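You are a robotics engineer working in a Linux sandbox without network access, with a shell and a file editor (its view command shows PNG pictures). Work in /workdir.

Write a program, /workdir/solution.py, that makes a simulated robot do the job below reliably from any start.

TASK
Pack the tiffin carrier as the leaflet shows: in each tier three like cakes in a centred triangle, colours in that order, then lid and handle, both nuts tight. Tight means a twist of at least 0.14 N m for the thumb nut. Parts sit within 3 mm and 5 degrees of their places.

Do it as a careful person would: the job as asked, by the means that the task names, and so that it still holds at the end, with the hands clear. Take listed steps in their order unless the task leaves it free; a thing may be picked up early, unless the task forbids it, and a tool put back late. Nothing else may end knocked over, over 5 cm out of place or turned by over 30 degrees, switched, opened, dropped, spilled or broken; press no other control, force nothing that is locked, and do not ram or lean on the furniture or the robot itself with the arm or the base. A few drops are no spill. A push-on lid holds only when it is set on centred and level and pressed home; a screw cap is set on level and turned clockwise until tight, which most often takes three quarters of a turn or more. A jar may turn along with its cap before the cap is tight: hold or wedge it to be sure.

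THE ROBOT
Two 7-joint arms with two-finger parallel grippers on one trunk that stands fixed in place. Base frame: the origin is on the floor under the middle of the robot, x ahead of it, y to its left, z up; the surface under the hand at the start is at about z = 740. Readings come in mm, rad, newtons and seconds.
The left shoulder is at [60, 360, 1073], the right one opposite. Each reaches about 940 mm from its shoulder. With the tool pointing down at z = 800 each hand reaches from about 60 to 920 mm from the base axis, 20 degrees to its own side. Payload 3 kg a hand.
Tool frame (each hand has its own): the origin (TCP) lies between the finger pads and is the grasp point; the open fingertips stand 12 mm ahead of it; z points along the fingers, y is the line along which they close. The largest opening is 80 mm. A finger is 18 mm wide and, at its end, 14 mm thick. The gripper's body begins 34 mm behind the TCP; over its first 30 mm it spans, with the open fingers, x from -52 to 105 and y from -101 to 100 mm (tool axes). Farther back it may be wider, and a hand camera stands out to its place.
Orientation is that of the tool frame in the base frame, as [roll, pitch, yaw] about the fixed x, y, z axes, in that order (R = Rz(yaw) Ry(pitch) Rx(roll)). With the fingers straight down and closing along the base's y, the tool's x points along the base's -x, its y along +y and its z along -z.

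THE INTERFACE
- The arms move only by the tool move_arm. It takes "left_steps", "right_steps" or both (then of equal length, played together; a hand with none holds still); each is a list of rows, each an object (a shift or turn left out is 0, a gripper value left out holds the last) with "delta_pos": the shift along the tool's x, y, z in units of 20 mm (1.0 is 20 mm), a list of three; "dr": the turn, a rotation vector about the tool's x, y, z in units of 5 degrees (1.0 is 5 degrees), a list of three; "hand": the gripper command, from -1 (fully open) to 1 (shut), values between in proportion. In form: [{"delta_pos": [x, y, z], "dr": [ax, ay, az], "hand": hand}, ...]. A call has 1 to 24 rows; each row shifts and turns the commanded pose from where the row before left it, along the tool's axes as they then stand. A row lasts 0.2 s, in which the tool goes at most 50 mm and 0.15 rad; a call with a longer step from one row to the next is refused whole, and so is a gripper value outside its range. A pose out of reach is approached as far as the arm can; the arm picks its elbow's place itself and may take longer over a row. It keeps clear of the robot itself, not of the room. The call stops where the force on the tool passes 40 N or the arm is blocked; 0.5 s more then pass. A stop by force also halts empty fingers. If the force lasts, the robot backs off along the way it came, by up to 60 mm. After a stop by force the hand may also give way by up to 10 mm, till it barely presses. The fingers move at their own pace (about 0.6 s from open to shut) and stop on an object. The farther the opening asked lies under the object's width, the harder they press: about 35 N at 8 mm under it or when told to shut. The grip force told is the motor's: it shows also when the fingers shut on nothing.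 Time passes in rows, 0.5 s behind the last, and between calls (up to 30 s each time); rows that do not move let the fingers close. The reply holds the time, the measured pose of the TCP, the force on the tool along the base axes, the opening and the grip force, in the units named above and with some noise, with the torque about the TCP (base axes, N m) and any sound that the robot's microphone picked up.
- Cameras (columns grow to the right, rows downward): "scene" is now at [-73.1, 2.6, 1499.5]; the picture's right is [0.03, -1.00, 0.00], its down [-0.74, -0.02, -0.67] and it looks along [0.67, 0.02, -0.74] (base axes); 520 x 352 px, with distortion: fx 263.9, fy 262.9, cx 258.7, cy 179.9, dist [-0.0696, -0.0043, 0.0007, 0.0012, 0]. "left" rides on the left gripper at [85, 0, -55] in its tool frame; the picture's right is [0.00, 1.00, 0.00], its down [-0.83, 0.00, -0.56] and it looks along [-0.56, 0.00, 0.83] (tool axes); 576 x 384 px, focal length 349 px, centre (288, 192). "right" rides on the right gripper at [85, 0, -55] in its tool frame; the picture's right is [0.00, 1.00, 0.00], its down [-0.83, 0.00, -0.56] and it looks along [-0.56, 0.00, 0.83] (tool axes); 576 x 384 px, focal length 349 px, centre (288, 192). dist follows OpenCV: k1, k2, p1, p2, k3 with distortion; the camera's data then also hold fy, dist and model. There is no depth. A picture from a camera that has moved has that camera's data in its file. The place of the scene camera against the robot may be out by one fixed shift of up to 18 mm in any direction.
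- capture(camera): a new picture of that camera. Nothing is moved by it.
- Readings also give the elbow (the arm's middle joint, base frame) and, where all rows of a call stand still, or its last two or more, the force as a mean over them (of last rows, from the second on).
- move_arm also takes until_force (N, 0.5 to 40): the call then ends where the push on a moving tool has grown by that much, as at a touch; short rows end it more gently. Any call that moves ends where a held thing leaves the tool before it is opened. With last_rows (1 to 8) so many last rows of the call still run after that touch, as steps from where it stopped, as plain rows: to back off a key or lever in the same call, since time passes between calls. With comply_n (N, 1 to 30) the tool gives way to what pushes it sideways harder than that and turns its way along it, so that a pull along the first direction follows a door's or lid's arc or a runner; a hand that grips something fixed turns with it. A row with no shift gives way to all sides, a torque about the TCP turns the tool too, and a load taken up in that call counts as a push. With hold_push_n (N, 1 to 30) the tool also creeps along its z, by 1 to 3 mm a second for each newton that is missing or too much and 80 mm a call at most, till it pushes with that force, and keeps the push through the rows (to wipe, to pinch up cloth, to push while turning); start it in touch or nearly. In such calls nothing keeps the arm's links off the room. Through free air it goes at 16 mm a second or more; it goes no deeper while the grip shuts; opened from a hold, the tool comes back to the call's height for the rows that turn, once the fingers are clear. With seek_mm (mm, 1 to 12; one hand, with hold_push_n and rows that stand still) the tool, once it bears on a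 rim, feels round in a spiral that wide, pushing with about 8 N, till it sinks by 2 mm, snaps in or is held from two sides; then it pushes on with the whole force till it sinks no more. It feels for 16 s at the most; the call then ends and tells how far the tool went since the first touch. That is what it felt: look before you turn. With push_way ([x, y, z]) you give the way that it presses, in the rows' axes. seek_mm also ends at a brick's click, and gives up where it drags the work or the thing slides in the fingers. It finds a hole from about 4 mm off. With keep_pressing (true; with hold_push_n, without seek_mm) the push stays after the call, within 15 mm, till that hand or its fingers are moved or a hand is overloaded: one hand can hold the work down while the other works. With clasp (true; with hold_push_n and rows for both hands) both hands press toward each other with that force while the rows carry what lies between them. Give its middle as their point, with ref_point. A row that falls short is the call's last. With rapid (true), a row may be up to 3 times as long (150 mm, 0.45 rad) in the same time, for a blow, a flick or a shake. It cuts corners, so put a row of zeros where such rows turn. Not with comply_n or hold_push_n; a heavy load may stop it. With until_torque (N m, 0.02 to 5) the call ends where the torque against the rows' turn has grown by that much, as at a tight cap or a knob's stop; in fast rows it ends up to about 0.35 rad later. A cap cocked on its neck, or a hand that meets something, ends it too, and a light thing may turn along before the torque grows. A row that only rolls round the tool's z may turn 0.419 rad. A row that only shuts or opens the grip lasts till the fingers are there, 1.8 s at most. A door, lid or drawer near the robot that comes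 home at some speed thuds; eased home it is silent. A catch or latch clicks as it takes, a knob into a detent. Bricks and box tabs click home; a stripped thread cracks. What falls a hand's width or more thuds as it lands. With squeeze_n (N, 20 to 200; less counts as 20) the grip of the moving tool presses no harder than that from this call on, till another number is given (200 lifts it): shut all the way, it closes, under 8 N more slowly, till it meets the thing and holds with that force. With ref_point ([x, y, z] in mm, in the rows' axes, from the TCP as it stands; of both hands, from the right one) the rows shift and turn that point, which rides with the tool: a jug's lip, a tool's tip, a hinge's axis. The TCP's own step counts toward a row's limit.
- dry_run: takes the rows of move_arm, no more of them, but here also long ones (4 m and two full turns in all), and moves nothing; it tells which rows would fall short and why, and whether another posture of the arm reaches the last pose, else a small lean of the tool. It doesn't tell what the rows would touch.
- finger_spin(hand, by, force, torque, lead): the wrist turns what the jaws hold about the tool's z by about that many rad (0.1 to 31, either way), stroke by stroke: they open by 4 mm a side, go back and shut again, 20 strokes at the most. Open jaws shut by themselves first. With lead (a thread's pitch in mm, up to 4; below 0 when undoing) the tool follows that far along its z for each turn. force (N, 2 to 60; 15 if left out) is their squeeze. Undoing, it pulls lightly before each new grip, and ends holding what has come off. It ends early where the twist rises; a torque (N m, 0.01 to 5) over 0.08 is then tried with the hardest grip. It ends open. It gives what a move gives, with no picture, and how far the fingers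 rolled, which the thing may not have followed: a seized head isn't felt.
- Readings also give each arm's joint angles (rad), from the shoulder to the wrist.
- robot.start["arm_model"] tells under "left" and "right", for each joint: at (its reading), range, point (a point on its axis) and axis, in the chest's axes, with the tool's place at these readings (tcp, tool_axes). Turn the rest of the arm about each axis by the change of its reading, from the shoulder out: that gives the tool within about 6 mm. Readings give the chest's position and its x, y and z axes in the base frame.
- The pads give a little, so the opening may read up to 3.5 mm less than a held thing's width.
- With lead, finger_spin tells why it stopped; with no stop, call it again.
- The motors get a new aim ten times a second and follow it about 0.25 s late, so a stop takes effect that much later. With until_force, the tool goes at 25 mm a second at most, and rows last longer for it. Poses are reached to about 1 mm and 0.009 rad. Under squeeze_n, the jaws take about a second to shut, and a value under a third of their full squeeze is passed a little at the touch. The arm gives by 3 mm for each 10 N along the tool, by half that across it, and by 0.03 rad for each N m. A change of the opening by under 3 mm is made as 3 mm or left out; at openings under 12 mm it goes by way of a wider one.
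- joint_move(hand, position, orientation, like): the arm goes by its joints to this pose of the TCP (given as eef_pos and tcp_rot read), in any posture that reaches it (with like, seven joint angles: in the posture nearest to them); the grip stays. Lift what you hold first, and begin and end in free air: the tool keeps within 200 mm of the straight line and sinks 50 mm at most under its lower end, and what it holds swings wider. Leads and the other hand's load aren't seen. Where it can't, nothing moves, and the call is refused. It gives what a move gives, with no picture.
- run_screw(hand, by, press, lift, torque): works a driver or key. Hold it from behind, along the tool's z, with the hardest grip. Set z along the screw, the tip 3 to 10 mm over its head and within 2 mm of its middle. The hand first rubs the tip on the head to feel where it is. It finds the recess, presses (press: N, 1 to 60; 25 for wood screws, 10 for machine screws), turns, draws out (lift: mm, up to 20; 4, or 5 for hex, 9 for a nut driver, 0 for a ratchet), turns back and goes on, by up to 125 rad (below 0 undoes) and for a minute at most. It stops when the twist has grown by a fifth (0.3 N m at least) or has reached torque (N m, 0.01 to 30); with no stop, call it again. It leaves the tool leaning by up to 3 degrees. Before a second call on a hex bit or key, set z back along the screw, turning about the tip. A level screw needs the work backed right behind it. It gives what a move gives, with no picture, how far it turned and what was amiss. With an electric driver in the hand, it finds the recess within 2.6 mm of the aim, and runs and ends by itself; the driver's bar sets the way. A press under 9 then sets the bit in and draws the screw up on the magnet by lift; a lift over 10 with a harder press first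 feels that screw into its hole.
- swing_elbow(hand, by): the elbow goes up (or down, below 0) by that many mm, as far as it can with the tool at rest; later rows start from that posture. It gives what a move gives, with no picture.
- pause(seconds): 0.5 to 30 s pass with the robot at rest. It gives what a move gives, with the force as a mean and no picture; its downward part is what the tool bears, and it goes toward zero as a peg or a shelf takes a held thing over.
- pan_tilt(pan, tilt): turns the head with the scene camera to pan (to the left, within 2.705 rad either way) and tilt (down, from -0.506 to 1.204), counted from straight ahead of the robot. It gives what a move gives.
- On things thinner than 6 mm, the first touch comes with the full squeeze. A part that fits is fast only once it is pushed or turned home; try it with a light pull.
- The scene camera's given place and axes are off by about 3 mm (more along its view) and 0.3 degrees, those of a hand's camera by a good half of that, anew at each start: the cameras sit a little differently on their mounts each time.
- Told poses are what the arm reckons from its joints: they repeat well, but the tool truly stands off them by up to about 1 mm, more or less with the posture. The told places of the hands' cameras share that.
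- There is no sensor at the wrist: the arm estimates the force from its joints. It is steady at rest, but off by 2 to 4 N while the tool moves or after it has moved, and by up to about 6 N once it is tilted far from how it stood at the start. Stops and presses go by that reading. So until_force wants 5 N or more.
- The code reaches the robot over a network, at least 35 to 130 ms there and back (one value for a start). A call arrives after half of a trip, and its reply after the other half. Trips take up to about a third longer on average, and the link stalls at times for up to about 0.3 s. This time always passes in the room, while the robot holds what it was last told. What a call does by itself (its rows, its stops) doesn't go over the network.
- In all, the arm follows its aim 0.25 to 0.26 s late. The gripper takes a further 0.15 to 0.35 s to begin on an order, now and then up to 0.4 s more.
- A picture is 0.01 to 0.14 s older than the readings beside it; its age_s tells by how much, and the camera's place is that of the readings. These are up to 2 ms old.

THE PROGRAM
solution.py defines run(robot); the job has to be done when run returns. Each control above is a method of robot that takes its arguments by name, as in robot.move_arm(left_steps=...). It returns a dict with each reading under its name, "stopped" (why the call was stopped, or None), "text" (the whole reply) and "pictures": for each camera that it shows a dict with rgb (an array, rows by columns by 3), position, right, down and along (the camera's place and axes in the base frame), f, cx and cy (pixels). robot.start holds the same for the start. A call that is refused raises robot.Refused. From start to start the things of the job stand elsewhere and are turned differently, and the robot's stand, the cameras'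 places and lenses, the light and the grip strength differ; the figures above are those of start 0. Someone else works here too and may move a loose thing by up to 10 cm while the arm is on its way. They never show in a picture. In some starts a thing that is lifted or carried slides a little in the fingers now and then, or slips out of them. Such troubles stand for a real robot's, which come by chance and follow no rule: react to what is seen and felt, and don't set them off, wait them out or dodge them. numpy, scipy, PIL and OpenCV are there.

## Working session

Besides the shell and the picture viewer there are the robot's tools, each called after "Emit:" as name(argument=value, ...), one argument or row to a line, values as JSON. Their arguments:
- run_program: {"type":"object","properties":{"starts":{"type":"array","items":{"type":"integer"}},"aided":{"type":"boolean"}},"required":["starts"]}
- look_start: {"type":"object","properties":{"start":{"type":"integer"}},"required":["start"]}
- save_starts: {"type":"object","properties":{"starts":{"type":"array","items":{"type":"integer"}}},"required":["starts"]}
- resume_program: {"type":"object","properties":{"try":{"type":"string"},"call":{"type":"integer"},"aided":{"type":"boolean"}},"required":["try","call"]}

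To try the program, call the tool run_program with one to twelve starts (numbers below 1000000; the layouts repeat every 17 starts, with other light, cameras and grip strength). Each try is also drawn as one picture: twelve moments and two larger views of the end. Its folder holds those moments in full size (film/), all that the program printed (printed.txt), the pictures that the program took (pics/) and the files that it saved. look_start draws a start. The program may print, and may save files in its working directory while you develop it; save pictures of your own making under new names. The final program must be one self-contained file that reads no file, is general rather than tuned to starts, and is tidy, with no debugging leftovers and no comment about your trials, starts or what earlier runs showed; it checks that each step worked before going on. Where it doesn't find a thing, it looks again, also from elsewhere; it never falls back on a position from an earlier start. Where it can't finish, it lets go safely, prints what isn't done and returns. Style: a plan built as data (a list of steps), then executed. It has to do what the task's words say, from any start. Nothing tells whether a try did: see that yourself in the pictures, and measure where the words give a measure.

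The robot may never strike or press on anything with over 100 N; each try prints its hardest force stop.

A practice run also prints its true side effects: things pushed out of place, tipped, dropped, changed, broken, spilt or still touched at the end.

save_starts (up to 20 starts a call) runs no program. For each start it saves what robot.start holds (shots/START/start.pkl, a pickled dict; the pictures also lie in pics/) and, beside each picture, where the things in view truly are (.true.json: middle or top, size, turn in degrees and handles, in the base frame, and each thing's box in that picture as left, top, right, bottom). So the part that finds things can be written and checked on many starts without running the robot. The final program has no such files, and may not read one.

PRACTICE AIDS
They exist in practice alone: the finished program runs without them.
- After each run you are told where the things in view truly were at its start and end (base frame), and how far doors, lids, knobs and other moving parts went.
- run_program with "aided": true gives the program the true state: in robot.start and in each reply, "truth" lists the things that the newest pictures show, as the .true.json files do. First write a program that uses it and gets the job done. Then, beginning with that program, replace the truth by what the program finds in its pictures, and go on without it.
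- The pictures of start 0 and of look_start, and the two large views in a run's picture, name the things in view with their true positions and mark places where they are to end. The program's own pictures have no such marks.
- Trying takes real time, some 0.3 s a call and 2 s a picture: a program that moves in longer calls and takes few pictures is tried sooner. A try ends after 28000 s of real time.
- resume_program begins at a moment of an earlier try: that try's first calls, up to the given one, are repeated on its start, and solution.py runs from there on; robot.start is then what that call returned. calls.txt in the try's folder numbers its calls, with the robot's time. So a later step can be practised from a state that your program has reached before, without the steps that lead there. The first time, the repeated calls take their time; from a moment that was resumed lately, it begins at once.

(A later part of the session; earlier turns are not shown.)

View /workdir/runs/055_start35/film.png

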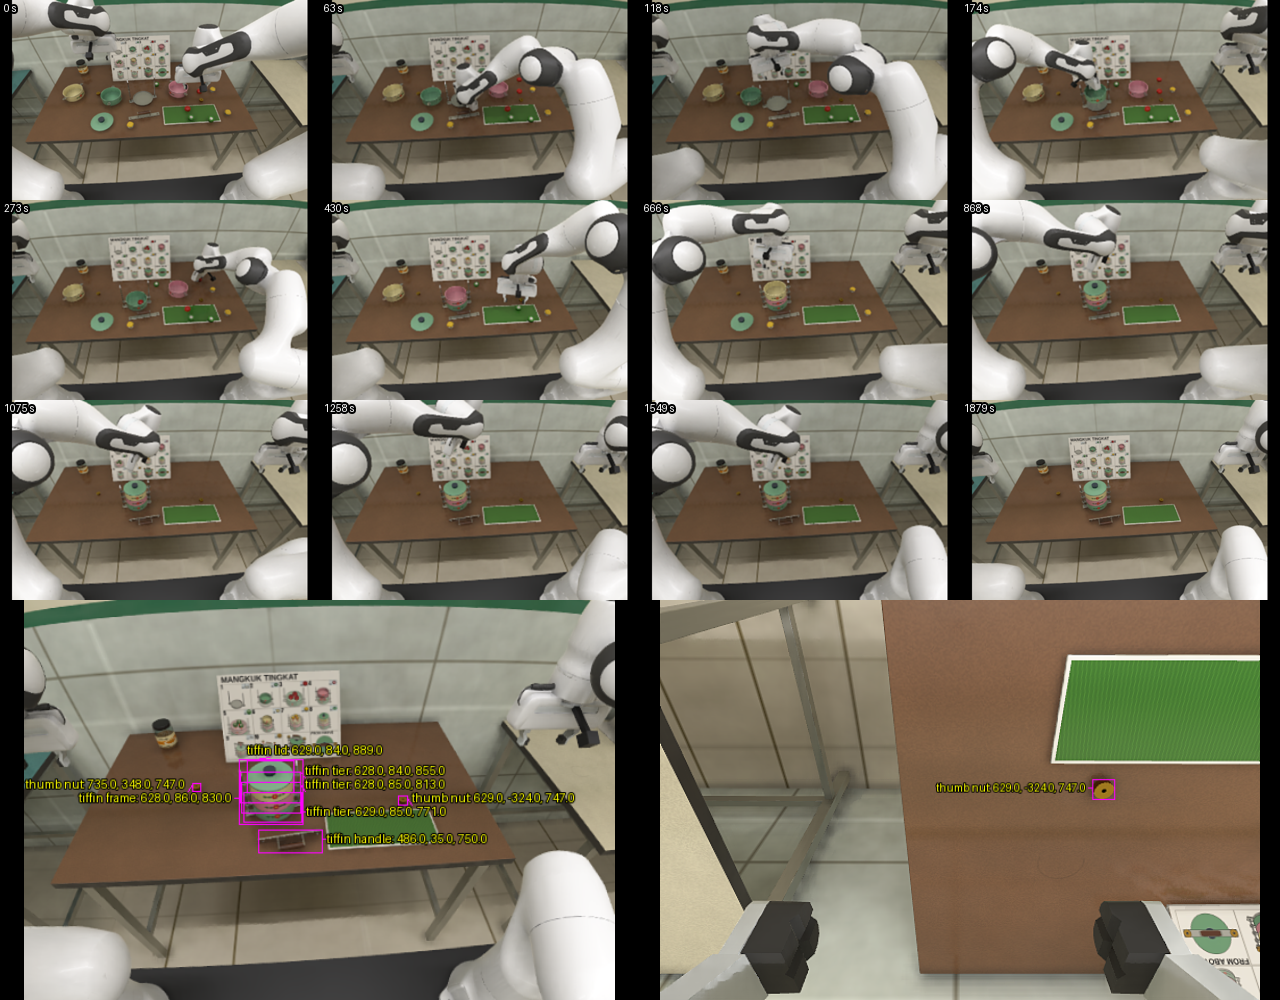

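```bash
cd /workdir && wc -l dev/p*.py && cat dev/p0_head.py dev/p1_geom.py dev/p2_parts.py
```

```text
   15 dev/p0_head.py
  154 dev/p1_geom.py
  235 dev/p2_parts.py
  263 dev/p3_fit.py
  184 dev/p4_arm.py
  213 dev/p5_room.py
  435 dev/p6_hands.py
  295 dev/p7_pack.py
   47 dev/p8_plan.py
 1841 total
"""Packs the tiffin carrier in the order of its leaflet.

Lengths are in mm and angles in degrees. A pose is a 4 x 4 matrix in the base frame. A part's own
origin is the middle of its underside, with x along the line through its two holes or rods.
"""
import functools
import itertools
import math
from collections import Counter, namedtuple

import cv2
import numpy as np
from scipy.spatial import ConvexHull, cKDTree
from scipy.spatial.transform import Rotation


# ---------------------------------------------------------------- geometry

UP = np.array([0.0, 0.0, 1.0])


def vec(*values):
    return np.array(values, float)


def norm(v):
    return np.sqrt(np.einsum('...i,...i', v, v))


def level_distance(a, b):
    return norm((a - b)[..., :2])


def unit(v):
    return v / np.maximum(norm(v), 1e-9)[..., None]


def wrap(angle, period=360.0):
    return (angle + period / 2) % period - period / 2


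def bearing(v):
    return math.degrees(math.atan2(v[1], v[0]))


def toward(angle):
    return vec(math.cos(math.radians(angle)), math.sin(math.radians(angle)), 0)


def pose(place=(0, 0, 0), yaw=0.0, pitch=0.0, roll=0.0):
    matrix = np.eye(4)
    matrix[:3, :3] = Rotation.from_euler('xyz', [roll, pitch, yaw], degrees=True).as_matrix()
    matrix[:3, 3] = place
    return matrix


def tool_pose(place, heading=0.0, lean=0.0):
    """Fingers down, the hand's camera facing `heading`, the fingertips leant that way by `lean`."""
    return pose(place, heading, -lean) @ np.diag([-1.0, 1.0, -1.0, 1.0])


def heading_of(tool):
    return bearing(tool[:3, 1]) - 90


def place_of(matrix):
    return matrix[:3, 3].copy()


def yaw_of(matrix):
    return bearing(matrix[:3, 0])


def tilt_of(matrix):
    return math.degrees(math.acos(min(1.0, abs(matrix[2, 2]))))


def shifted(matrix, by):
    return pose(by) @ matrix


def raised(matrix, by):
    return shifted(matrix, by * UP)


def nudged(matrix, twist):
    """The pose shifted by twist[:3] and turned about its own origin by twist[3:] (rad, base axes)."""
    result = matrix.copy()
    result[:3, :3] = Rotation.from_rotvec(twist[3:]).as_matrix() @ matrix[:3, :3]
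    result[:3, 3] += twist[:3]
    return result


def twist_between(start, end):
    turn = Rotation.from_matrix(end[:3, :3] @ start[:3, :3].T).as_rotvec()
    return np.r_[end[:3, 3] - start[:3, 3], turn]


def inverse(matrix):
    return np.linalg.inv(matrix)


def carried(matrix, points):
    return np.asarray(points, float) @ matrix[:3, :3].T + matrix[:3, 3]


def circle(radius, height, count, centre=(0, 0)):
    angle = (np.arange(count) + 0.5) * 2 * np.pi / count
    return np.c_[centre[0] + radius * np.cos(angle), centre[1] + radius * np.sin(angle), np.full(count, height)]


# A solid is a box, or an upright cylinder with an optional bore; a shape is a list of solids.
Solid = namedtuple('Solid', 'centre half bore')


def box(x, y, z):
    spans = np.sort(np.array([x, y, z], float))
    return Solid(spans.mean(1), (spans[:, 1] - spans[:, 0]) / 2, None)


def drum(radius, z, centre=(0, 0), bore=0.0):
    return Solid(vec(*centre, (z[0] + z[1]) / 2), vec(radius, radius, abs(z[1] - z[0]) / 2), bore)


def distance_to(shape, points):
    """Signed distance from points to a shape."""
    least, (x, y, z) = np.full(points.shape[:-1], np.inf), np.moveaxis(points, -1, 0)
    for centre, half, bore in shape:
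        if bore is None:
            over = [np.abs(x - centre[0]) - half[0], np.abs(y - centre[1]) - half[1]]
        else:
            radial = np.hypot(x - centre[0], y - centre[1])
            over = [np.maximum(radial - half[0], bore - radial) if bore else radial - half[0]]
        over = np.array([*over, np.abs(z - centre[2]) - half[2]])
        least = np.minimum(least, np.sqrt((np.maximum(over, 0) ** 2).sum(0)) + np.minimum(over.max(0), 0))
    return least


def hidden_by(shape, points, eye, shrink):
    """Which points' lines of sight pass through the shape, taken `shrink` smaller all round."""
    ways, hidden = eye - points + 1e-9, np.zeros(len(points), bool)
    for centre, half, bore in shape:
        start, half = points - centre, np.maximum(half - shrink, 0)
        crossings = (np.array([-half, half])[:, None] - start) / ways
        enter = np.maximum(crossings.min(0).max(1), 2 / norm(ways))
        leave = np.minimum(crossings.max(0).min(1), 1)
        through = enter < leave
        if bore is not None:
            nearest = np.clip(-(start * ways)[:, :2].sum(1) / norm(ways[:, :2]) ** 2, enter, leave)
            radial = norm(start[:, :2] + np.array([nearest, enter, leave])[..., None] * ways[:, :2])
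            through &= (radial[0] < half[0]) & (radial.max(0) > bore + shrink)
        hidden |= through
    return hidden


def skin_of(shape, spacing=4.0):
    """Points spread over a shape's surface."""
    clouds = []
    for centre, half, bore in shape:
        axes = [np.linspace(-h, h, int(2 * h / spacing) + 2) for h in half]
        grid = np.stack(np.meshgrid(*axes), -1).reshape(-1, 3)
        if bore is None:
            clouds.append(centre + grid[np.isclose(np.abs(grid), half).any(1)])
            continue
        radial = np.hypot(grid[:, 0], grid[:, 1])
        clouds.append(centre + grid[np.isclose(grid[:, 2], half[2]) & (radial < half[0]) & (radial > bore)])
        clouds += [centre + circle(r, z, int(6.3 * r / spacing) + 4) for r in (half[0], bore) if r for z in axes[2]]
    return np.vstack(clouds)



# ---------------------------------------------------------------- the parts

TABLE = 740.0
HOLES = (-79.0, 79.0)
ROD_TOP, DISH_FLOOR, DISH_RIM = 180.0, 8.0, 12.0
TIER_RIM, TIER_FLOOR, EAR_UNDER, EAR_TOP = 47.0, 8.0, 34.0, 39.0
TIER_PITCH, HANDLE_SEAT, NUT_START, THREAD_PITCH = 42.0, 164.0, 176.0, 1.0
KNOB_TOP, BAR_TOP, NUT_TOP, TRAY_TOP = 30.0, 5.0, 14.0, 6.0

# An edge is a run of points with tangents, the part lying to the left as the camera sees it. Its
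# tint weighs red, green and blue so that the left side is the higher; ANY takes every contrast.
Edge = namedtuple('Edge', 'points tangents tint')
ANY, LIGHT = vec(0, 0, 0), vec(0.58, 0.58, 0.58)


def ring(radius, height, eye, centre=(0, 0), tint=ANY, hole=False, side=0, spacing=3.0):
    """A level circle; side 1 keeps the arc that faces the eye, side -1 the far arc."""
    points = circle(radius, height, max(20, int(6.3 * radius / spacing)), centre)
    outward = unit((points - vec(*centre, height)))
    keep = side * (unit(eye - points) * outward).sum(1) >= 0.05 * abs(side)
    return Edge(points[keep], np.cross(UP, outward[keep]) * (-1 if hole else 1), tint)


def line(start, end, tint=ANY, spacing=2.0):
    start, end = vec(*start), vec(*end)
    count = max(2, int(norm(end - start) / spacing))
    share = (np.arange(count)[:, None] + 0.5) / count
    return Edge(start + share * (end - start), np.tile(unit(end - start), (count, 1)), tint)


def flanks(radius, z, eye, centre=(0, 0), tint=ANY, spacing=2.0):
    """The two outlines of an upright cylinder."""
    middle = vec(*centre, 0)
    away = (eye - middle)[:2]
    spread = math.degrees(math.acos(min(1.0, radius / norm(away))))
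    right, left = (middle + radius * toward(bearing(away) + sign * spread) for sign in (1, -1))
    return [line(right + z[0] * UP, right + z[1] * UP, tint, spacing),
            line(left + z[1] * UP, left + z[0] * UP, tint, spacing)]


def outline(profile, eye, tint):
    """The silhouette of a convex turned shape, given as (radius, height) pairs."""
    points = np.vstack([circle(radius, height, 60) for radius, height in profile])
    ahead = unit(points.mean(0) - eye)
    right = unit(np.cross(ahead, UP + vec(1e-3, 0, 0)))
    rays = points - eye
    flat = np.c_[rays @ right, rays @ np.cross(right, ahead)] / (rays @ ahead)[:, None]
    corners = points[ConvexHull(flat).vertices]
    steps = np.roll(corners, -1, 0) - corners
    counts = np.ceil(norm(steps) / 2.5).astype(int)
    share = np.concatenate([(np.arange(n) + 0.5) / n for n in counts])[:, None]
    return Edge(np.repeat(corners, counts, 0) + share * np.repeat(steps, counts, 0),
                np.repeat(unit(steps), counts, 0), tint)


def frame_edges(eye):
    edges = [ring(64.9, DISH_RIM, eye), ring(61.4, DISH_RIM - 0.4, eye, hole=True, side=-1)]
    for x in HOLES:
        corners = [np.sign(x) * vec(along, across, 0) + 4.5 * UP
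                   for along, across in ((67, -11), (90, -11), (90, 11), (67, 11))]
        edges += [line(a, b) for a, b in zip(corners, corners[1:])]
        edges += flanks(3.1, (8, ROD_TOP - 24), eye, (x, 0), spacing=4)
        edges += flanks(3.0, (ROD_TOP - 22, ROD_TOP - 2), eye, (x, 0), spacing=0.8)
        edges.append(ring(2.0, ROD_TOP, eye, (x, 0), side=-1))
    return edges


def tier_edges(eye):
    close = norm(eye - TIER_RIM * UP) < 130
    step = 1.2 if close else 3.0
    edges = [ring(64.0, TIER_RIM, eye, side=-1), ring(64.0, TIER_RIM - 0.3, eye, tint=LIGHT, side=1, spacing=step),
             ring(61.0, TIER_RIM, eye, tint=LIGHT, hole=True), *flanks(64.0, (6, TIER_RIM - 4), eye, spacing=step)]
    if close:
        edges.append(ring(64.4, TIER_RIM - 2, eye, tint=-LIGHT, side=1, spacing=step))
    for x in HOLES:
        ear = ring(9.5, EAR_TOP, eye, (x, 0), spacing=1.2)
        free = np.abs(ear.points[:, 0]) > abs(x) - 6
        edges += [Edge(ear.points[free], ear.tangents[free], ANY),
                  ring(4.45, EAR_TOP, eye, (x, 0), hole=True, spacing=0.9)]
    return edges


def lid_edges(eye):
    return [ring(65.3, 7.2, eye, tint=vec(-0.3, 0.9, 0.3)), ring(17.9, 28.5, eye, tint=-LIGHT, side=-1, spacing=2),
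            ring(16.7, 15.0, eye, tint=-LIGHT, side=1, spacing=2), *flanks(17.6, (18, 27), eye, tint=-LIGHT)]


def handle_edges(eye):
    corners = [(x, y, BAR_TOP) for x, y in ((-91, -11), (91, -11), (91, 11), (-91, 11), (-91, -11))]
    edges = [line(a, b) for a, b in zip(corners, corners[1:])]
    for s in (-1, 1):
        edges += [line((36.8 * s, -8 * s, 41.5), (36.8 * s, 8 * s, 41.5), LIGHT, spacing=1),
                  line((34.3 * s, 8 * s, 41.5), (34.3 * s, -8 * s, 41.5), LIGHT, spacing=1)]
    return edges + [ring(4.5, BAR_TOP, eye, (x, 0), hole=True, spacing=0.8) for x in HOLES]


def nut_edges(eye):
    return [ring(12.8, NUT_TOP, eye, tint=ANY if norm(eye) < 130 else vec(0.4, 0.8, -0.45), spacing=1.5),
            ring(3.0, NUT_TOP, eye, tint=vec(0.7, 0.7, 0), hole=True, spacing=0.8)]


def ang_ku_edges(eye):
    return [outline([(17.7, 0.6), (18.4, 7.4), (17.1, 14.2), (9.6, 20.5)], eye, vec(0.7, -0.7, -0.1))]


def pandan_edges(eye):
    return [outline([(15.5, 0.1), (18.6, 16.9), (16.4, 20.0)], eye, vec(-0.55, 0.8, -0.25)),
            outline([(9.6, 17.9), (8.3, 21.5)], eye, vec(0.6, 0.3, 0.75))]


def apam_edges(eye):
    return [outline([(17.8, 14.5), (18.8, 17.3), (15.0, 23.8)], eye, vec(0.4, 0.4, -0.8))]


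# Bounds on log(red / green), log(blue / green) and green in a balanced picture.
COLOURS = {
    'table': ((0.22, -0.42, 30), (0.42, -0.16, 160)),
    'steel': ((-0.03, -0.21, 95), (0.14, 0.08, 999)),
    'slate': ((-0.22, -0.06, 20), (0.04, 0.25, 125)),
    'mint': ((-0.50, -0.45, 45), (-0.07, -0.06, 999)),
    'pink': ((0.22, -0.10, 40), (0.70, 0.18, 999)),
    'cream': ((0.02, -0.56, 70), (0.20, -0.21, 999)),
    'brass': ((0.22, -3.00, 55), (0.48, -0.68, 150)),
    'red': ((0.70, -1.00, 5), (3.00, 0.35, 999)),
    'leaf': ((-1.20, -2.00, 20), (-0.18, -0.45, 999)),
    'yellow': ((-0.02, -3.00, 105), (0.28, -0.70, 999)),
}

# A patch is a level solid that shows a colour from above, or that must not show it.
Patch = namedtuple('Patch', 'colour solid wanted', defaults=[True])


def disc(colour, height, radius, bore=0.0, wanted=True):
    return Patch(colour, drum(radius, (height - 1, height + 1), bore=bore), wanted)


def strip(colour, height, x, y, wanted=True):
    return Patch(colour, box(x, y, (height - 1, height + 1)), wanted)


class Kind:
    """What a sort of thing looks like. Turned by `period` it looks the same; 0 stands for round."""

    def __init__(self, name, shape, patches, edges=None, period=0, yaws=(0,), roughness=0.0):
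        self.name, self.shape, self.patches, self.edges = name, shape, patches, edges
        self.period, self.yaws, self.roughness = period, yaws, roughness
        self.skin = skin_of(shape, 4.0 if edges else 8.0)
        self.radius, self.height = norm(self.skin[:, :2]).max(), self.skin[:, 2].max()


def tier_kind(name, colour):
    shape = [drum(64, (0, TIER_FLOOR)), drum(64, (0, TIER_RIM), bore=61),
             *(drum(9.5, (EAR_UNDER, EAR_TOP), (x, 0), bore=4.45) for x in HOLES)]
    patches = [disc(colour, TIER_RIM, 61, 45), disc(colour, TIER_RIM, 78, 68, False), disc('slate', 28, 14, wanted=False)]
    return Kind(name, shape, patches, tier_edges, period=180)


def cake_kind(name, height, edges, patches, roughness):
    return Kind(name, [drum(18.5, (0, height - 5)), drum(9, (0, height))], patches, edges, roughness=roughness)


FRAME = Kind('frame', [drum(65, (0, DISH_FLOOR)), drum(65, (0, DISH_RIM), bore=61), box((-90, 90), (-11, 11), (0, 4.5)),
                       *(drum(3, (0, ROD_TOP), (x, 0)) for x in HOLES)],
             [disc('steel', 10, 58), disc('table', 10, 82, 70)], frame_edges, period=180)
GREEN_TIER, PINK_TIER = tier_kind('green tier', 'mint'), tier_kind('pink tier', 'pink')
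CREAM_TIER = tier_kind('cream tier', 'cream')
LID = Kind('lid', [drum(65, (0, 7)), drum(48, (0, 11)), drum(28, (0, 14)), drum(17, (0, KNOB_TOP))],
           [disc('mint', 10, 60, 36), disc('slate', 28, 14)], lid_edges)
HANDLE = Kind('handle', [box((-91, 91), (-11, 11), (0, BAR_TOP)), box((-37, 37), (-8, 8), (28, 43.5)),
                         *(box((s * 34, s * 37), (-8, 8), (0, 41.7)) for s in (-1, 1))],
              [strip('steel', 5, (55, 89), (-9, 9)), strip('steel', 5, (-89, -55), (-9, 9)),
               strip('steel', 5, (-89, 89), (15, 23), False), strip('steel', 5, (-89, 89), (-23, -15), False),
               strip('steel', 36, (-28, 28), (-4, 4), False)], handle_edges, period=180, yaws=range(0, 180, 5))
NUT = Kind('thumb nut', [drum(13, (0, NUT_TOP))], [disc('brass', 13, 10.5, 5), disc('brass', 13, 22, 16, False)],
           nut_edges, roughness=0.15)
ANG_KU = cake_kind('red cake', 22, ang_ku_edges, [disc('red', 16, 14), disc('red', 16, 27, 22, False)], 0.4)
PANDAN = cake_kind('green cake', 23, pandan_edges, [disc('steel', 25, 5), disc('leaf', 23, 17, 12.5)], 0.4)
APAM = cake_kind('yellow cake', 26, apam_edges, [disc('yellow', 24, 15), disc('yellow', 24, 27, 22, False)], 0.7)
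TRAY = Kind('tray', [box((-66, 66), (-166, 166), (0, TRAY_TOP))],
            [strip('leaf', 6, (-58, 58), (-158, 158)), strip('table', 6, (-66, 66), (-166, 166), False)],
            yaws=range(-20, 21, 2))
LEAFLET = Kind('leaflet', [box((0.577 * z - 4, 0.577 * z + 16), (-215, 215), (z, z + 18)) for z in range(0, 270, 18)],
               [strip('steel', 14, (2, 14), (-205, 205)), strip('steel', 90, (40, 64), (-205, 205)),
                strip('table', 0, (-24, -6), (-205, 205))], yaws=range(-20, 21, 2))
CARRIER = Kind('carrier', [drum(65, (0, 145)), box((-91, 91), (-11, 11), (0, 4.5)), box((-37, 37), (-8, 8), (145, 208)),
                           *(drum(11, (0, ROD_TOP), (x, 0)) for x in HOLES)], [])
CAKES, TIERS = (ANG_KU, PANDAN, APAM), (GREEN_TIER, PINK_TIER, CREAM_TIER)
STOCK = {TRAY: 1, LEAFLET: 1, FRAME: 1, LID: 1, HANDLE: 1, **dict.fromkeys(TIERS, 1), NUT: 2, **dict.fromkeys(CAKES, 3)}


class Thing:
    """One thing in the room; `support` is the share of its edges that the last fit found."""

    def __init__(self, kind, where):
        self.kind, self.pose = kind, where.copy()
        self.support, self.seen = 0.0, 0

    @property
    def place(self):
        return place_of(self.pose)

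    @property
    def skin(self):
        return carried(self.pose, self.kind.skin)

    @property
    def confirmed(self):
        return self.seen >= 20 and self.support > (0.3 if self.kind in CAKES else 0.6)

    def distance(self, points):
        return distance_to(self.kind.shape, carried(inverse(self.pose), points))


HAND_CORNERS = [(x, side * y, z) for x, y, z in ((109, 14, -45), (-52, 18, -41), (19, 101, -34), (-19, 101, -34))
                for side in (-1, 1)]


@functools.cache
def hand_shape(gap):
    """The gripper and wrist in the tool frame, with the fingers `gap` apart."""
    shape = [box((-18.5, 18.5), (-101, 101), (-100, -34)), box((-22, 22), (0, 101), (-100, -55)),
             box((-26, 26), (-55, 55), (-100, -34)), drum(34, (-110, -65)), drum(45, (-260, -100)),
             box((-32, 32), (0, 92), (-160, -88)), box((-39, 39), (0, 55), (-160, -95)), drum(26, (-145, -103), (-45, 45)),
             box((-8, 8), (-108, -40), (-122, -80)), box((-52, -25), (-18, 18), (-82, -41)),
             box((71, 109), (-14, 14), (-83, -45)), box((25, 80), (-6, 6), (-96, -66))]
    return shape + finger_shape(gap)


def finger_shape(gap):
    sections = ((9, 0, 15, (-7, 12)), (9.5, 6, 19, (-14, -7)), (10, 10, 22.2, (-19, -14)),
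                (10, 11, 24.2, (-24, -19)), (10.5, 12, 26, (-34, -24)))
    return [box((-half, half), (s * (gap / 2 + inner), s * (gap / 2 + outer)), z)
            for half, inner, outer, z in sections for s in (-1, 1)]
```

```bash
cd /workdir && cat dev/p3_fit.py dev/p4_arm.py
```

```text
# ---------------------------------------------------------------- measuring in pictures

TABLE_COLOUR = vec(122, 88, 65)


def colour_balance(picture):
    """Gains that give the brown table, which fills much of the picture, its usual colour."""
    pixels = cv2.blur(picture['rgb'], (4, 4))[::4, ::4].reshape(-1, 3) + 1.0
    chroma = np.log(pixels[:, ::2] / pixels[:, 1:2])
    brown = (np.abs(chroma - (0.30, -0.30)) < (0.18, 0.25)).all(1)
    if brown.sum() < 300:
        return vec(1, 1, 1)
    brown &= norm(chroma - np.median(chroma[brown], 0)) < 0.15
    return TABLE_COLOUR / np.median(pixels[brown], 0)


class View:
    """A hand camera's picture; `mount` corrects the camera's told place on the hand."""

    def __init__(self, picture, tool, gap, mount, balance):
        self.tool, self.gap = tool, gap
        self.focus, self.centre = picture['f'], vec(picture['cx'], picture['cy']) - 0.5
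        told = np.eye(4)
        told[:3] = np.c_[picture['right'], picture['down'], picture['along'], picture['position']]
        self.camera = tool @ nudged(inverse(tool) @ told, mount)
        self.rgb = cv2.GaussianBlur((picture['rgb'] * balance).astype(np.float32), (0, 0), 0.7)
        self.open = self.beside_fingers()

    def beside_fingers(self):
        mask = np.ones(self.rgb.shape[:2], np.uint8)
        for centre, half, _ in finger_shape(self.gap):
            corners = centre + (half + 1.2) * np.array(list(itertools.product((-1, 1), repeat=3)))
            pixels = self.project(carried(self.tool, corners))
            cv2.fillConvexPoly(mask, cv2.convexHull(pixels.round().astype(np.int32)), 0)
        mask[:3] = mask[-3:] = mask[:, :3] = mask[:, -3:] = 0
        return mask

    @property
    def eye(self):
        return self.camera[:3, 3]

    def steepness(self):
        """A weight for each pixel: high where it looks straight down, zero behind the fingers."""
        rows, columns = np.indices(self.open.shape)
        rays = np.dstack([columns - self.centre[0], rows - self.centre[1], np.full(rows.shape, self.focus)])
        return np.float32(self.open * np.maximum(-unit(rays) @ self.camera[2, :3], 0) ** 6)

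    def chroma(self):
        rgb = self.rgb + 4
        return np.dstack([np.log(rgb[..., ::2] / rgb[..., 1:2]), rgb[..., 1]])

    def colour_mask(self, colour):
        return cv2.inRange(self.chroma, *COLOURS[colour]) > 0

    def project(self, points):
        local = (points - self.eye) @ self.camera[:3, :3]
        return local[..., :2] / np.maximum(local[..., 2:], 1.0) * self.focus + self.centre

    def sample(self, image, pixels):
        flat = pixels.reshape(-1, 2).astype(np.float32)
        grid = np.resize(flat, (len(flat) // 512 + 1, 512, 2))
        values = cv2.remap(image, grid, None, cv2.INTER_LINEAR)
        return values.reshape(-1, *image.shape[2:])[:len(flat)].reshape(*pixels.shape[:-1], *image.shape[2:])

    def shows(self, points, screens=()):
        """Which points lie in the picture, behind neither the fingers nor the screening things."""
        pixels = self.project(points)
        shown = ((pixels > 3) & (pixels < vec(*self.open.shape[::-1]) - 4)).all(1)
        shapes = [(thing.kind.shape, thing.pose, 0.5 + 3 * thing.kind.roughness) for thing in screens]
        for shape, where, shrink in [(finger_shape(self.gap), self.tool, -0.8), *shapes]:
            local = inverse(where)
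            shown[shown] = ~hidden_by(shape, carried(local, points[shown]), carried(local, self.eye), shrink)
        return shown

    def edges_of(self, thing, screens=()):
        """The thing's edge points that this view can show, in its own frame, with tangents and tints."""
        edges = thing.kind.edges(carried(inverse(thing.pose), self.eye))
        points, tangents = (np.vstack([edge[k] for edge in edges]) for k in (0, 1))
        tints = np.vstack([np.tile(edge.tint, (len(edge.points), 1)) for edge in edges])
        shown = self.shows(carried(thing.pose, points), screens)
        return points[shown], tangents[shown], tints[shown]

    def normals(self, points, tangents):
        along = unit(self.project(points + 0.1 * tangents) - self.project(points))
        return np.stack([-along[..., 1], along[..., 0]], -1)

    def contrast(self, pixels, normals, tints, blur=0.0):
        """How much the colour steps across edges at these pixels."""
        image = cv2.GaussianBlur(self.rgb, (0, 0), blur) if blur > 0.75 else self.rgb
        across = max(0.75, 1.5 * blur) * normals
        step = self.sample(image, pixels - across) - self.sample(image, pixels + across)
        return np.where(tints.any(-1), (step * tints).sum(-1), norm(step))

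    def find_edges(self, points, tangents, tints, reach, blur=0.0):
        """For each model point the best edge within `reach` pixels: place, normal and trust."""
        pixels, normals = self.project(points), self.normals(points, tangents)
        offsets = np.arange(-reach - 0.5, reach + 0.6, 0.5)
        probes = pixels + offsets[:, None, None] * normals
        aside = normals[:, ::-1] * (1, -1)
        strength = self.contrast(np.array([probes - aside, probes, probes + aside]), normals, tints, blur).mean(0)
        before, middle, after = strength[:-2], strength[1:-1], strength[2:]
        merit = ((middle >= before) & (middle > after) & (middle > 5)) * np.sqrt(np.abs(middle))
        merit *= np.exp(-0.7 * (offsets[1:-1, None] / reach) ** 2)
        best = merit.argmax(0), np.arange(len(points))
        before, middle, after = before[best], middle[best], after[best]
        offset = offsets[1:-1][best[0]] + 0.25 * (after - before) / np.maximum(2 * middle - before - after, 1e-6)
        trust = (merit[best] > 0) * np.clip(middle / 25, 0, 1)
        return pixels + np.clip(offset, -reach, reach)[:, None] * normals, normals, trust


def span(limit, step):
    count = math.ceil(limit / step)
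    return np.arange(-count, count + 1) * step


def edge_scores(thing, twists, views, screens, blur=0.0):
    """How well the thing's edges stand out in the views when it is moved by each of the twists."""
    turns = (Rotation.from_rotvec(twists[:, 3:]).as_matrix() @ thing.pose[:3, :3]).transpose(0, 2, 1)
    scores = np.zeros(len(twists))
    for view in views:
        points, tangents, tints = view.edges_of(thing, {thing, *screens})
        if len(points):
            world = points @ turns + (thing.place + twists[:, :3])[:, None]
            pixels = view.project(world)
            contrast = view.contrast(pixels, view.normals(world, tangents @ turns), tints, blur)
            scores += (np.clip(contrast, -10, 30) * view.sample(view.open, pixels)).sum(1)
    return scores


def search(thing, views, screens=(), side=0.0, yaw=0.0, pivot=None):
    """Moves a standing thing, within these limits, to where its edges stand out best."""
    step = max(side / 10, 1.5 * min(norm(thing.place - view.eye) / view.focus for view in views))
    ranges = span(side, step), span(side, step), span(math.radians(yaw), step / thing.kind.radius)
    twists = np.array([(x, y, 0, 0, 0, turn) for x, y, turn in itertools.product(*ranges)])
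    if pivot is not None:
        twists[:, :3] += Rotation.from_rotvec(twists[:, 3:]).apply(thing.place - pivot) + pivot - thing.place
    thing.pose = nudged(thing.pose, twists[edge_scores(thing, twists, views, screens).argmax()])


def search_in_hand(thing, view, play):
    """Moves a held thing to where its edges stand out best, by random trials from coarse to fine.

    `play` is how far it may have slid along the tool's three axes and turned about them.
    """
    chance, axes, lever = np.random.default_rng(0), view.tool[:3, :3], thing.place - place_of(view.tool)
    freedom = np.r_[play[:3], np.radians(play[3:])]
    slides = chance.uniform(-1, 1, (1500, 6)) * freedom
    for blur in (6, 4, 2.5, 1.5):
        turns = slides[:, 3:] @ axes.T
        twists = np.c_[slides[:, :3] @ axes.T + Rotation.from_rotvec(turns).apply(lever) - lever, turns]
        best = np.argsort(-edge_scores(thing, twists, [view], (), blur))[:20]
        slides = np.vstack([slides[best], np.repeat(slides[best], 30, 0) + chance.normal(0, blur / 40, (600, 6)) * freedom])
    thing.pose = nudged(thing.pose, twists[best[0]])


def fit(freedom, views, screens=(), reaches=(4, 3, 2, 1.5, 1.5), view_spread=0.1, mount_spread=1e-3, drifts=()):
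    """Fits things' edges to the views by robust least squares.

    `freedom` gives for each thing how far it may be off: sideways, in height, in tilt and in yaw.
    Each view may shift on its own by about view_spread, and all together on the hand by about
    mount_spread; the twist of that common shift is returned. `drifts` are first guesses of the views' shifts.
    """
    things = list(freedom)
    camera_spread = np.r_[1, 1, 1, np.radians([0.12] * 3)]
    spread = np.concatenate([np.r_[side, side, height, np.radians([tilt, tilt, yaw if thing.kind.period else 1e-3])]
                             for thing, (side, height, tilt, yaw) in freedom.items()]
                            + [camera_spread * view_spread] * len(views) + [camera_spread * mount_spread])
    total, cameras = np.zeros(len(spread)), [view.camera for view in views]
    for view, own, drift in zip(views, total.reshape(-1, 6)[len(things):], drifts):
        view.camera, own[:3] = shifted(view.camera, drift), drift
    for round_number, reach in enumerate(reaches):
        if round_number in (0, 2):
            models = [(t, v, *view.edges_of(thing, {*things, *screens}))
                      for t, thing in enumerate(things) for v, view in enumerate(views)]
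        matches = []
        for t, v, points, tangents, tints in models:
            if len(points):
                thing, view = things[t], views[v]
                world = carried(thing.pose, points)
                slack = (thing.kind.roughness + 0.1) * view.focus / np.median(norm(world - view.eye))
                found = view.find_edges(world, tangents @ thing.pose[:3, :3].T, tints, reach + 2 * slack, slack)
                matches.append((t, v, points, slack, *found))
        for _ in range(3):
            matrix, pull = np.diag(spread ** -2.0), -total / spread ** 2
            hits, counts = np.zeros((2, len(things)))
            for t, v, points, slack, targets, normals, trust in matches:
                view, world = views[v], carried(things[t].pose, points)
                pixels = view.project(world)
                miss = ((targets - pixels) * normals).sum(1)
                slope = np.c_[normals * view.focus, -((pixels - view.centre) * normals).sum(1)]
                slope = slope / ((world - view.eye) @ view.camera[:3, 2])[:, None] @ view.camera[:3, :3].T
                lever = np.cross(world - view.eye, slope)
                rows = np.zeros((len(world), len(spread) // 6, 6))
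                rows[:, t] = np.c_[slope, np.cross(world - things[t].place, slope)]
                rows[:, len(things) + v] = -np.c_[slope, lever]
                rows[:, -1] = -np.c_[slope @ view.tool[:3, :3], lever @ view.tool[:3, :3]]
                rows = rows.reshape(len(world), -1)
                weight = trust / (1 + (miss / (0.3 * reach + 2 * slack)) ** 2) ** 2 / (1 + slack ** 2)
                matrix += rows.T @ (rows * weight[:, None])
                pull += rows.T @ (weight * miss)
                hits[t] += ((np.abs(miss) < 1 + 1.5 * slack) & (trust > 0.3)).sum()
                counts[t] += len(miss)
            step = np.linalg.solve(matrix, pull)
            total += step
            twists = step.reshape(-1, 6)
            for thing, twist, hit, count in zip(things, twists, hits, counts):
                thing.pose, thing.support, thing.seen = nudged(thing.pose, twist), hit / max(count, 1), int(hit)
            for view, twist in zip(views, twists[len(things):]):
                view.camera = nudged(view.camera, twist + (twists[-1].reshape(2, 3) @ view.tool[:3, :3].T).ravel())
    for view, camera in zip(views, cameras):
        view.fitted = view.camera  # DEV
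        view.camera = camera
    return total[-6:]


class Chart:
    """Views laid over one another on a level grid, to find things by their colours."""

    CELL = 2.0

    def __init__(self, views, low, high):
        self.views, self.low = views, vec(*low[:2])
        self.size = tuple(int(cells) for cells in (vec(*high[:2]) - self.low) / self.CELL)
        self.layers = {}

    def layer(self, colour, height):
        """For each cell at that height, the share of the views that show the colour there."""
        if (colour, height) not in self.layers:
            sums = np.zeros((*self.size[::-1], 2), np.float32)
            for view in self.views:
                plane = np.c_[self.CELL * np.eye(3)[:, :2], vec(*self.low, height) - view.eye]
                lens = np.array([[view.focus, 0, view.centre[0]], [0, view.focus, view.centre[1]], [0, 0, 1]])
                image = np.dstack([view.colour_mask(colour) * view.steepness, view.steepness])
                sums += cv2.warpPerspective(image, lens @ view.camera[:3, :3].T @ plane, self.size,
                                            flags=cv2.INTER_LINEAR | cv2.WARP_INVERSE_MAP)
            self.layers[colour, height] = sums[..., 0] / (sums[..., 1] + 1e-4)
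        return self.layers[colour, height]

    def likeness(self, kind, yaw, level):
        steps = span(self.CELL * int(kind.radius / self.CELL + 12), self.CELL)
        score = 1.0
        for colour, solid, wanted in kind.patches:
            grid = np.stack([*np.meshgrid(steps, steps), np.full((len(steps),) * 2, solid.centre[2])], -1)
            kernel = np.float32(distance_to([solid], carried(pose(yaw=-yaw), grid)) <= 0)
            share = cv2.filter2D(self.layer(colour, level + solid.centre[2]), -1, kernel / kernel.sum(),
                                 borderType=cv2.BORDER_CONSTANT)
            score = score * (share if wanted else 1 - share)
        return score

    def find(self, kind, level=TABLE):
        """Yields likely things of a kind, the likeliest first."""
        scores = np.array([self.likeness(kind, yaw, level) for yaw in kind.yaws])
        best = scores.max(0)
        while best.max() > 0.35:
            row, column = np.unravel_index(best.argmax(), best.shape)
            thing = Thing(kind, pose((*(self.low + self.CELL * vec(column, row)), level),
                                     kind.yaws[scores[:, row, column].argmax()]))
            thing.likeness = best.max()  # DEV
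            yield thing
            cv2.circle(best, (int(column), int(row)), int(1.4 * kind.radius / self.CELL), 0, -1)


# ---------------------------------------------------------------- the arms

CAMERA_PLACE, CAMERA_AXIS = vec(85, 0, -55), unit(vec(-85, 0, 125))
UPPER_ARM, FOREARM, FULL_STRETCH, ELBOW_KINK = 326.6, 392.8, 713.0, math.radians(12)
LOAD_ALARM = 'held thing left'


class Trouble(Exception):
    """Something went otherwise than planned."""


def viewing_pose(target, distance, heading, lean):
    """The tool pose from which the hand's camera looks straight at the target."""
    tool = tool_pose((0, 0, 0), heading, lean)
    return shifted(tool, target - carried(tool, CAMERA_PLACE + distance * CAMERA_AXIS))


class Arm:
    """One arm with its gripper and camera; both arms share the latest readings."""

    def __init__(self, robot, side, readings):
        self.robot, self.side, self.readings = robot, side, readings
        self.sign = 1 if side == 'left' else -1
        self.shoulder = vec(*readings['chest position']) + (60, 360 * self.sign, 0)
        self.mount, self.load, self.hold = np.zeros(6), None, None
        self.balance = colour_balance(readings['pictures'][side])

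    def reading(self, name):
        return np.array(self.readings[f'{self.side}_{name}'], float)

    @property
    def pose(self):
        return pose(self.reading('eef_pos'), *np.degrees(self.reading('tcp_rot'))[::-1])

    @property
    def place(self):
        return self.reading('eef_pos')

    @property
    def gap(self):
        return float(self.reading('finger_gap'))

    @property
    def holding(self):
        """Whether the readings show something between the fingers."""
        return self.gap > 1.2 and self.reading('grip_force') > 0.5

    def bearing_to(self, place):
        return bearing(place - self.shoulder)

    def wrist_turn(self, tool):
        """How far the wrist is turned from the middle of its range."""
        return wrap(heading_of(tool) - self.bearing_to(place_of(tool)) + 45 * self.sign)

    def wrist(self, tool, forearm=None):
        """The wrist's centre for a forearm that points this way; by default as near the shoulder as it can be."""
        flange, axes = carried(tool, (0, 0, -207)), tool[:3, :3]
        outward = bearing((flange - self.shoulder) @ axes)
        swerve = 0 if forearm is None else np.clip(wrap(bearing(forearm @ axes) - outward, 180), -35, 35)
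        return flange - 88 * axes @ toward(outward + swerve)

    def forearms(self, tool):
        """The ways that the forearm may point, as the arm swings its elbow to either side of upright."""
        wrist = self.wrist(tool)
        stretch, outward = norm(wrist - self.shoulder), unit(wrist - self.shoulder)
        dip = math.acos(min(1.0, (stretch ** 2 + FOREARM ** 2 - UPPER_ARM ** 2) / (2 * stretch * FOREARM))) + ELBOW_KINK
        upward = unit(UP - outward[2] * outward)
        sideways = np.cross(outward, upward)
        return [math.cos(dip) * outward - math.sin(dip) * unit(upward + swing * sideways) for swing in (-0.8, 0, 0.8)]

    def forearm_clearance(self, tool, cloud):
        """The least distance from the points to the forearm, whose joint stands out on the inner side."""
        least, wrist = np.inf, self.wrist(tool)
        tall = cloud[(cloud[:, 2] > max(TABLE + 10, wrist[2] - 110 - tilt_of(tool))) & (cloud[:, 0] < wrist[0] + 200)]
        for along in self.forearms(tool) if len(tall) else ():
            inward = self.sign * unit(np.cross(tool[:3, 2], along))
            local = (tall - self.wrist(tool, along)) @ np.c_[along, inward, np.cross(along, inward)]
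            least = min(least, norm(local - np.clip(local, (-FOREARM, 0, 0), (0, 100, 0))).min())
        return least - 59 - 0.08 * tilt_of(tool)

    def ease(self, tool):
        """The margin by which the pose is within reach, in mm or degrees; below zero it is not."""
        stretch = norm(self.wrist(tool) - self.shoulder)
        return min(FULL_STRETCH - stretch, stretch - 230 - 4 * tilt_of(tool), 152 - abs(self.wrist_turn(tool)))

    def within_reach(self, tool, margin=4.0):
        """The pose, drawn back toward the shoulder if the arm would be stretched there."""
        excess = norm(self.wrist(tool) - self.shoulder) + margin - FULL_STRETCH
        return shifted(tool, -1.2 * max(0, excess) * toward(self.bearing_to(place_of(tool))))

    def path(self, start, end, stride):
        """Poses from start to end in a straight line, the wrist turning the way that its range allows."""
        turn = self.wrist_turn(end) - self.wrist_turn(start)
        turn += self.bearing_to(place_of(end)) - self.bearing_to(place_of(start))
        swing = vec(*(place_of(end) - place_of(start)), 0, 0, math.radians(turn))
        tip = twist_between(nudged(start, swing), end)
        angle = math.degrees(norm(swing[3:]) + norm(tip[3:]))
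        count = math.ceil(max(norm(swing[:3]) / stride, angle / min(7.5, 1.0 + stride / 4), 1e-3))
        return [nudged(nudged(start, share * swing), share * tip) for share in np.arange(1, count + 1) / count]

    def rows(self, target, stride):
        """The rows that lead to the target, and a row of rest."""
        poses = [self.pose, *self.path(self.pose, target, stride)]
        steps = [twist_between(np.eye(4), inverse(here) @ there) for here, there in zip(poses, poses[1:])]
        return [{'delta_pos': (s[:3] / 20).tolist(), 'dr': (np.degrees(s[3:]) / 5).tolist()} for s in steps] + [{}]

    def call(self, control, **arguments):
        try:
            reply = getattr(self.robot, control)(**arguments)
        except self.robot.Refused as refusal:
            raise Trouble(f'{control} was refused: {refusal}') from refusal
        self.readings.update(reply)
        if self.load:
            self.load.pose = self.pose @ self.hold
        return reply

    def play(self, rows, **options):
        """Plays the rows; returns why they were cut short, or None."""
        size = math.ceil(len(rows) / math.ceil(len(rows) / 24))
        for first in range(0, len(rows), size):
            reply = self.call('move_arm', **{f'{self.side}_steps': rows[first:first + size]}, **options)
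            reason = reply['stopped'] or next((key for key in reply if 'out of reach' in key or 'leant on' in key), None)
            if reason:
                return reason
        return None

    def move(self, target, stride=40.0):
        for _ in range(4):
            reason = self.play(self.rows(target, stride))
            if not (reason and LOAD_ALARM in reason and (self.gap > 1.2 or not self.load)):
                break
        if reason or norm(self.place - place_of(target)) > 6:
            raise Trouble(f'the {self.side} arm stopped short: {reason}')

    def settle(self, target, within=0.5):
        """Trims the pose until it is as near the target as the motors' steps allow."""
        for _ in range(5):
            error = twist_between(self.pose, target)
            if norm(error[:2]) < within and abs(error[2]) < 1 and math.degrees(norm(error[3:])) < 0.75 * within:
                return
            self.move(target, stride=8)

    def press(self, target, force, stride=3.0):
        """Goes slowly toward the target; returns whether a touch ended the move."""
        return bool(self.play(self.rows(target, stride), until_force=force))

    def set_gap(self, gap):
        reason = self.play([{'hand': float(np.clip(1 - gap / 40, -1, 1))}, {}])
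        if reason and LOAD_ALARM not in reason:
            raise Trouble(f'the {self.side} fingers stopped: {reason}')
        if reason:
            self.await_fingers(gap)

    def await_fingers(self, gap):
        """Waits until the fingers rest, at that opening or on something."""
        for _ in range(10):
            before = self.gap
            self.call('pause', seconds=0.6)
            if abs(self.gap - before) < 0.4 and -1.5 < self.gap - gap < (np.inf if self.holding else 1.5):
                return

    def pinch(self, gap):
        """Closes on something soft until it is held lightly and steadily, a little tighter at each try."""
        for opening in (gap, gap - 1, gap - 2):
            if self.gap < opening + 6:
                self.set_gap(opening + 10)
            self.play([{'hand': 1 - opening / 40}, {}])
            felt = []
            for _ in range(4):
                self.call('pause', seconds=0.6)
                felt.append((self.gap, self.reading('grip_force')))
                gaps, forces = np.transpose(felt[-2:])
                if len(felt) > 1 and np.ptp(gaps) < 0.2 and gaps[1] < opening + 0.8 and 0.7 < forces.mean() < 4:
                    return

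    def take_up(self, thing):
        """Notes how the thing now sits in the hand."""
        self.load, self.hold = thing, inverse(self.pose) @ thing.pose

    def look(self):
        picture = self.robot.capture(camera=self.side)['pictures'][self.side]
        return View(picture, self.pose, self.gap, self.mount, self.balance)
```

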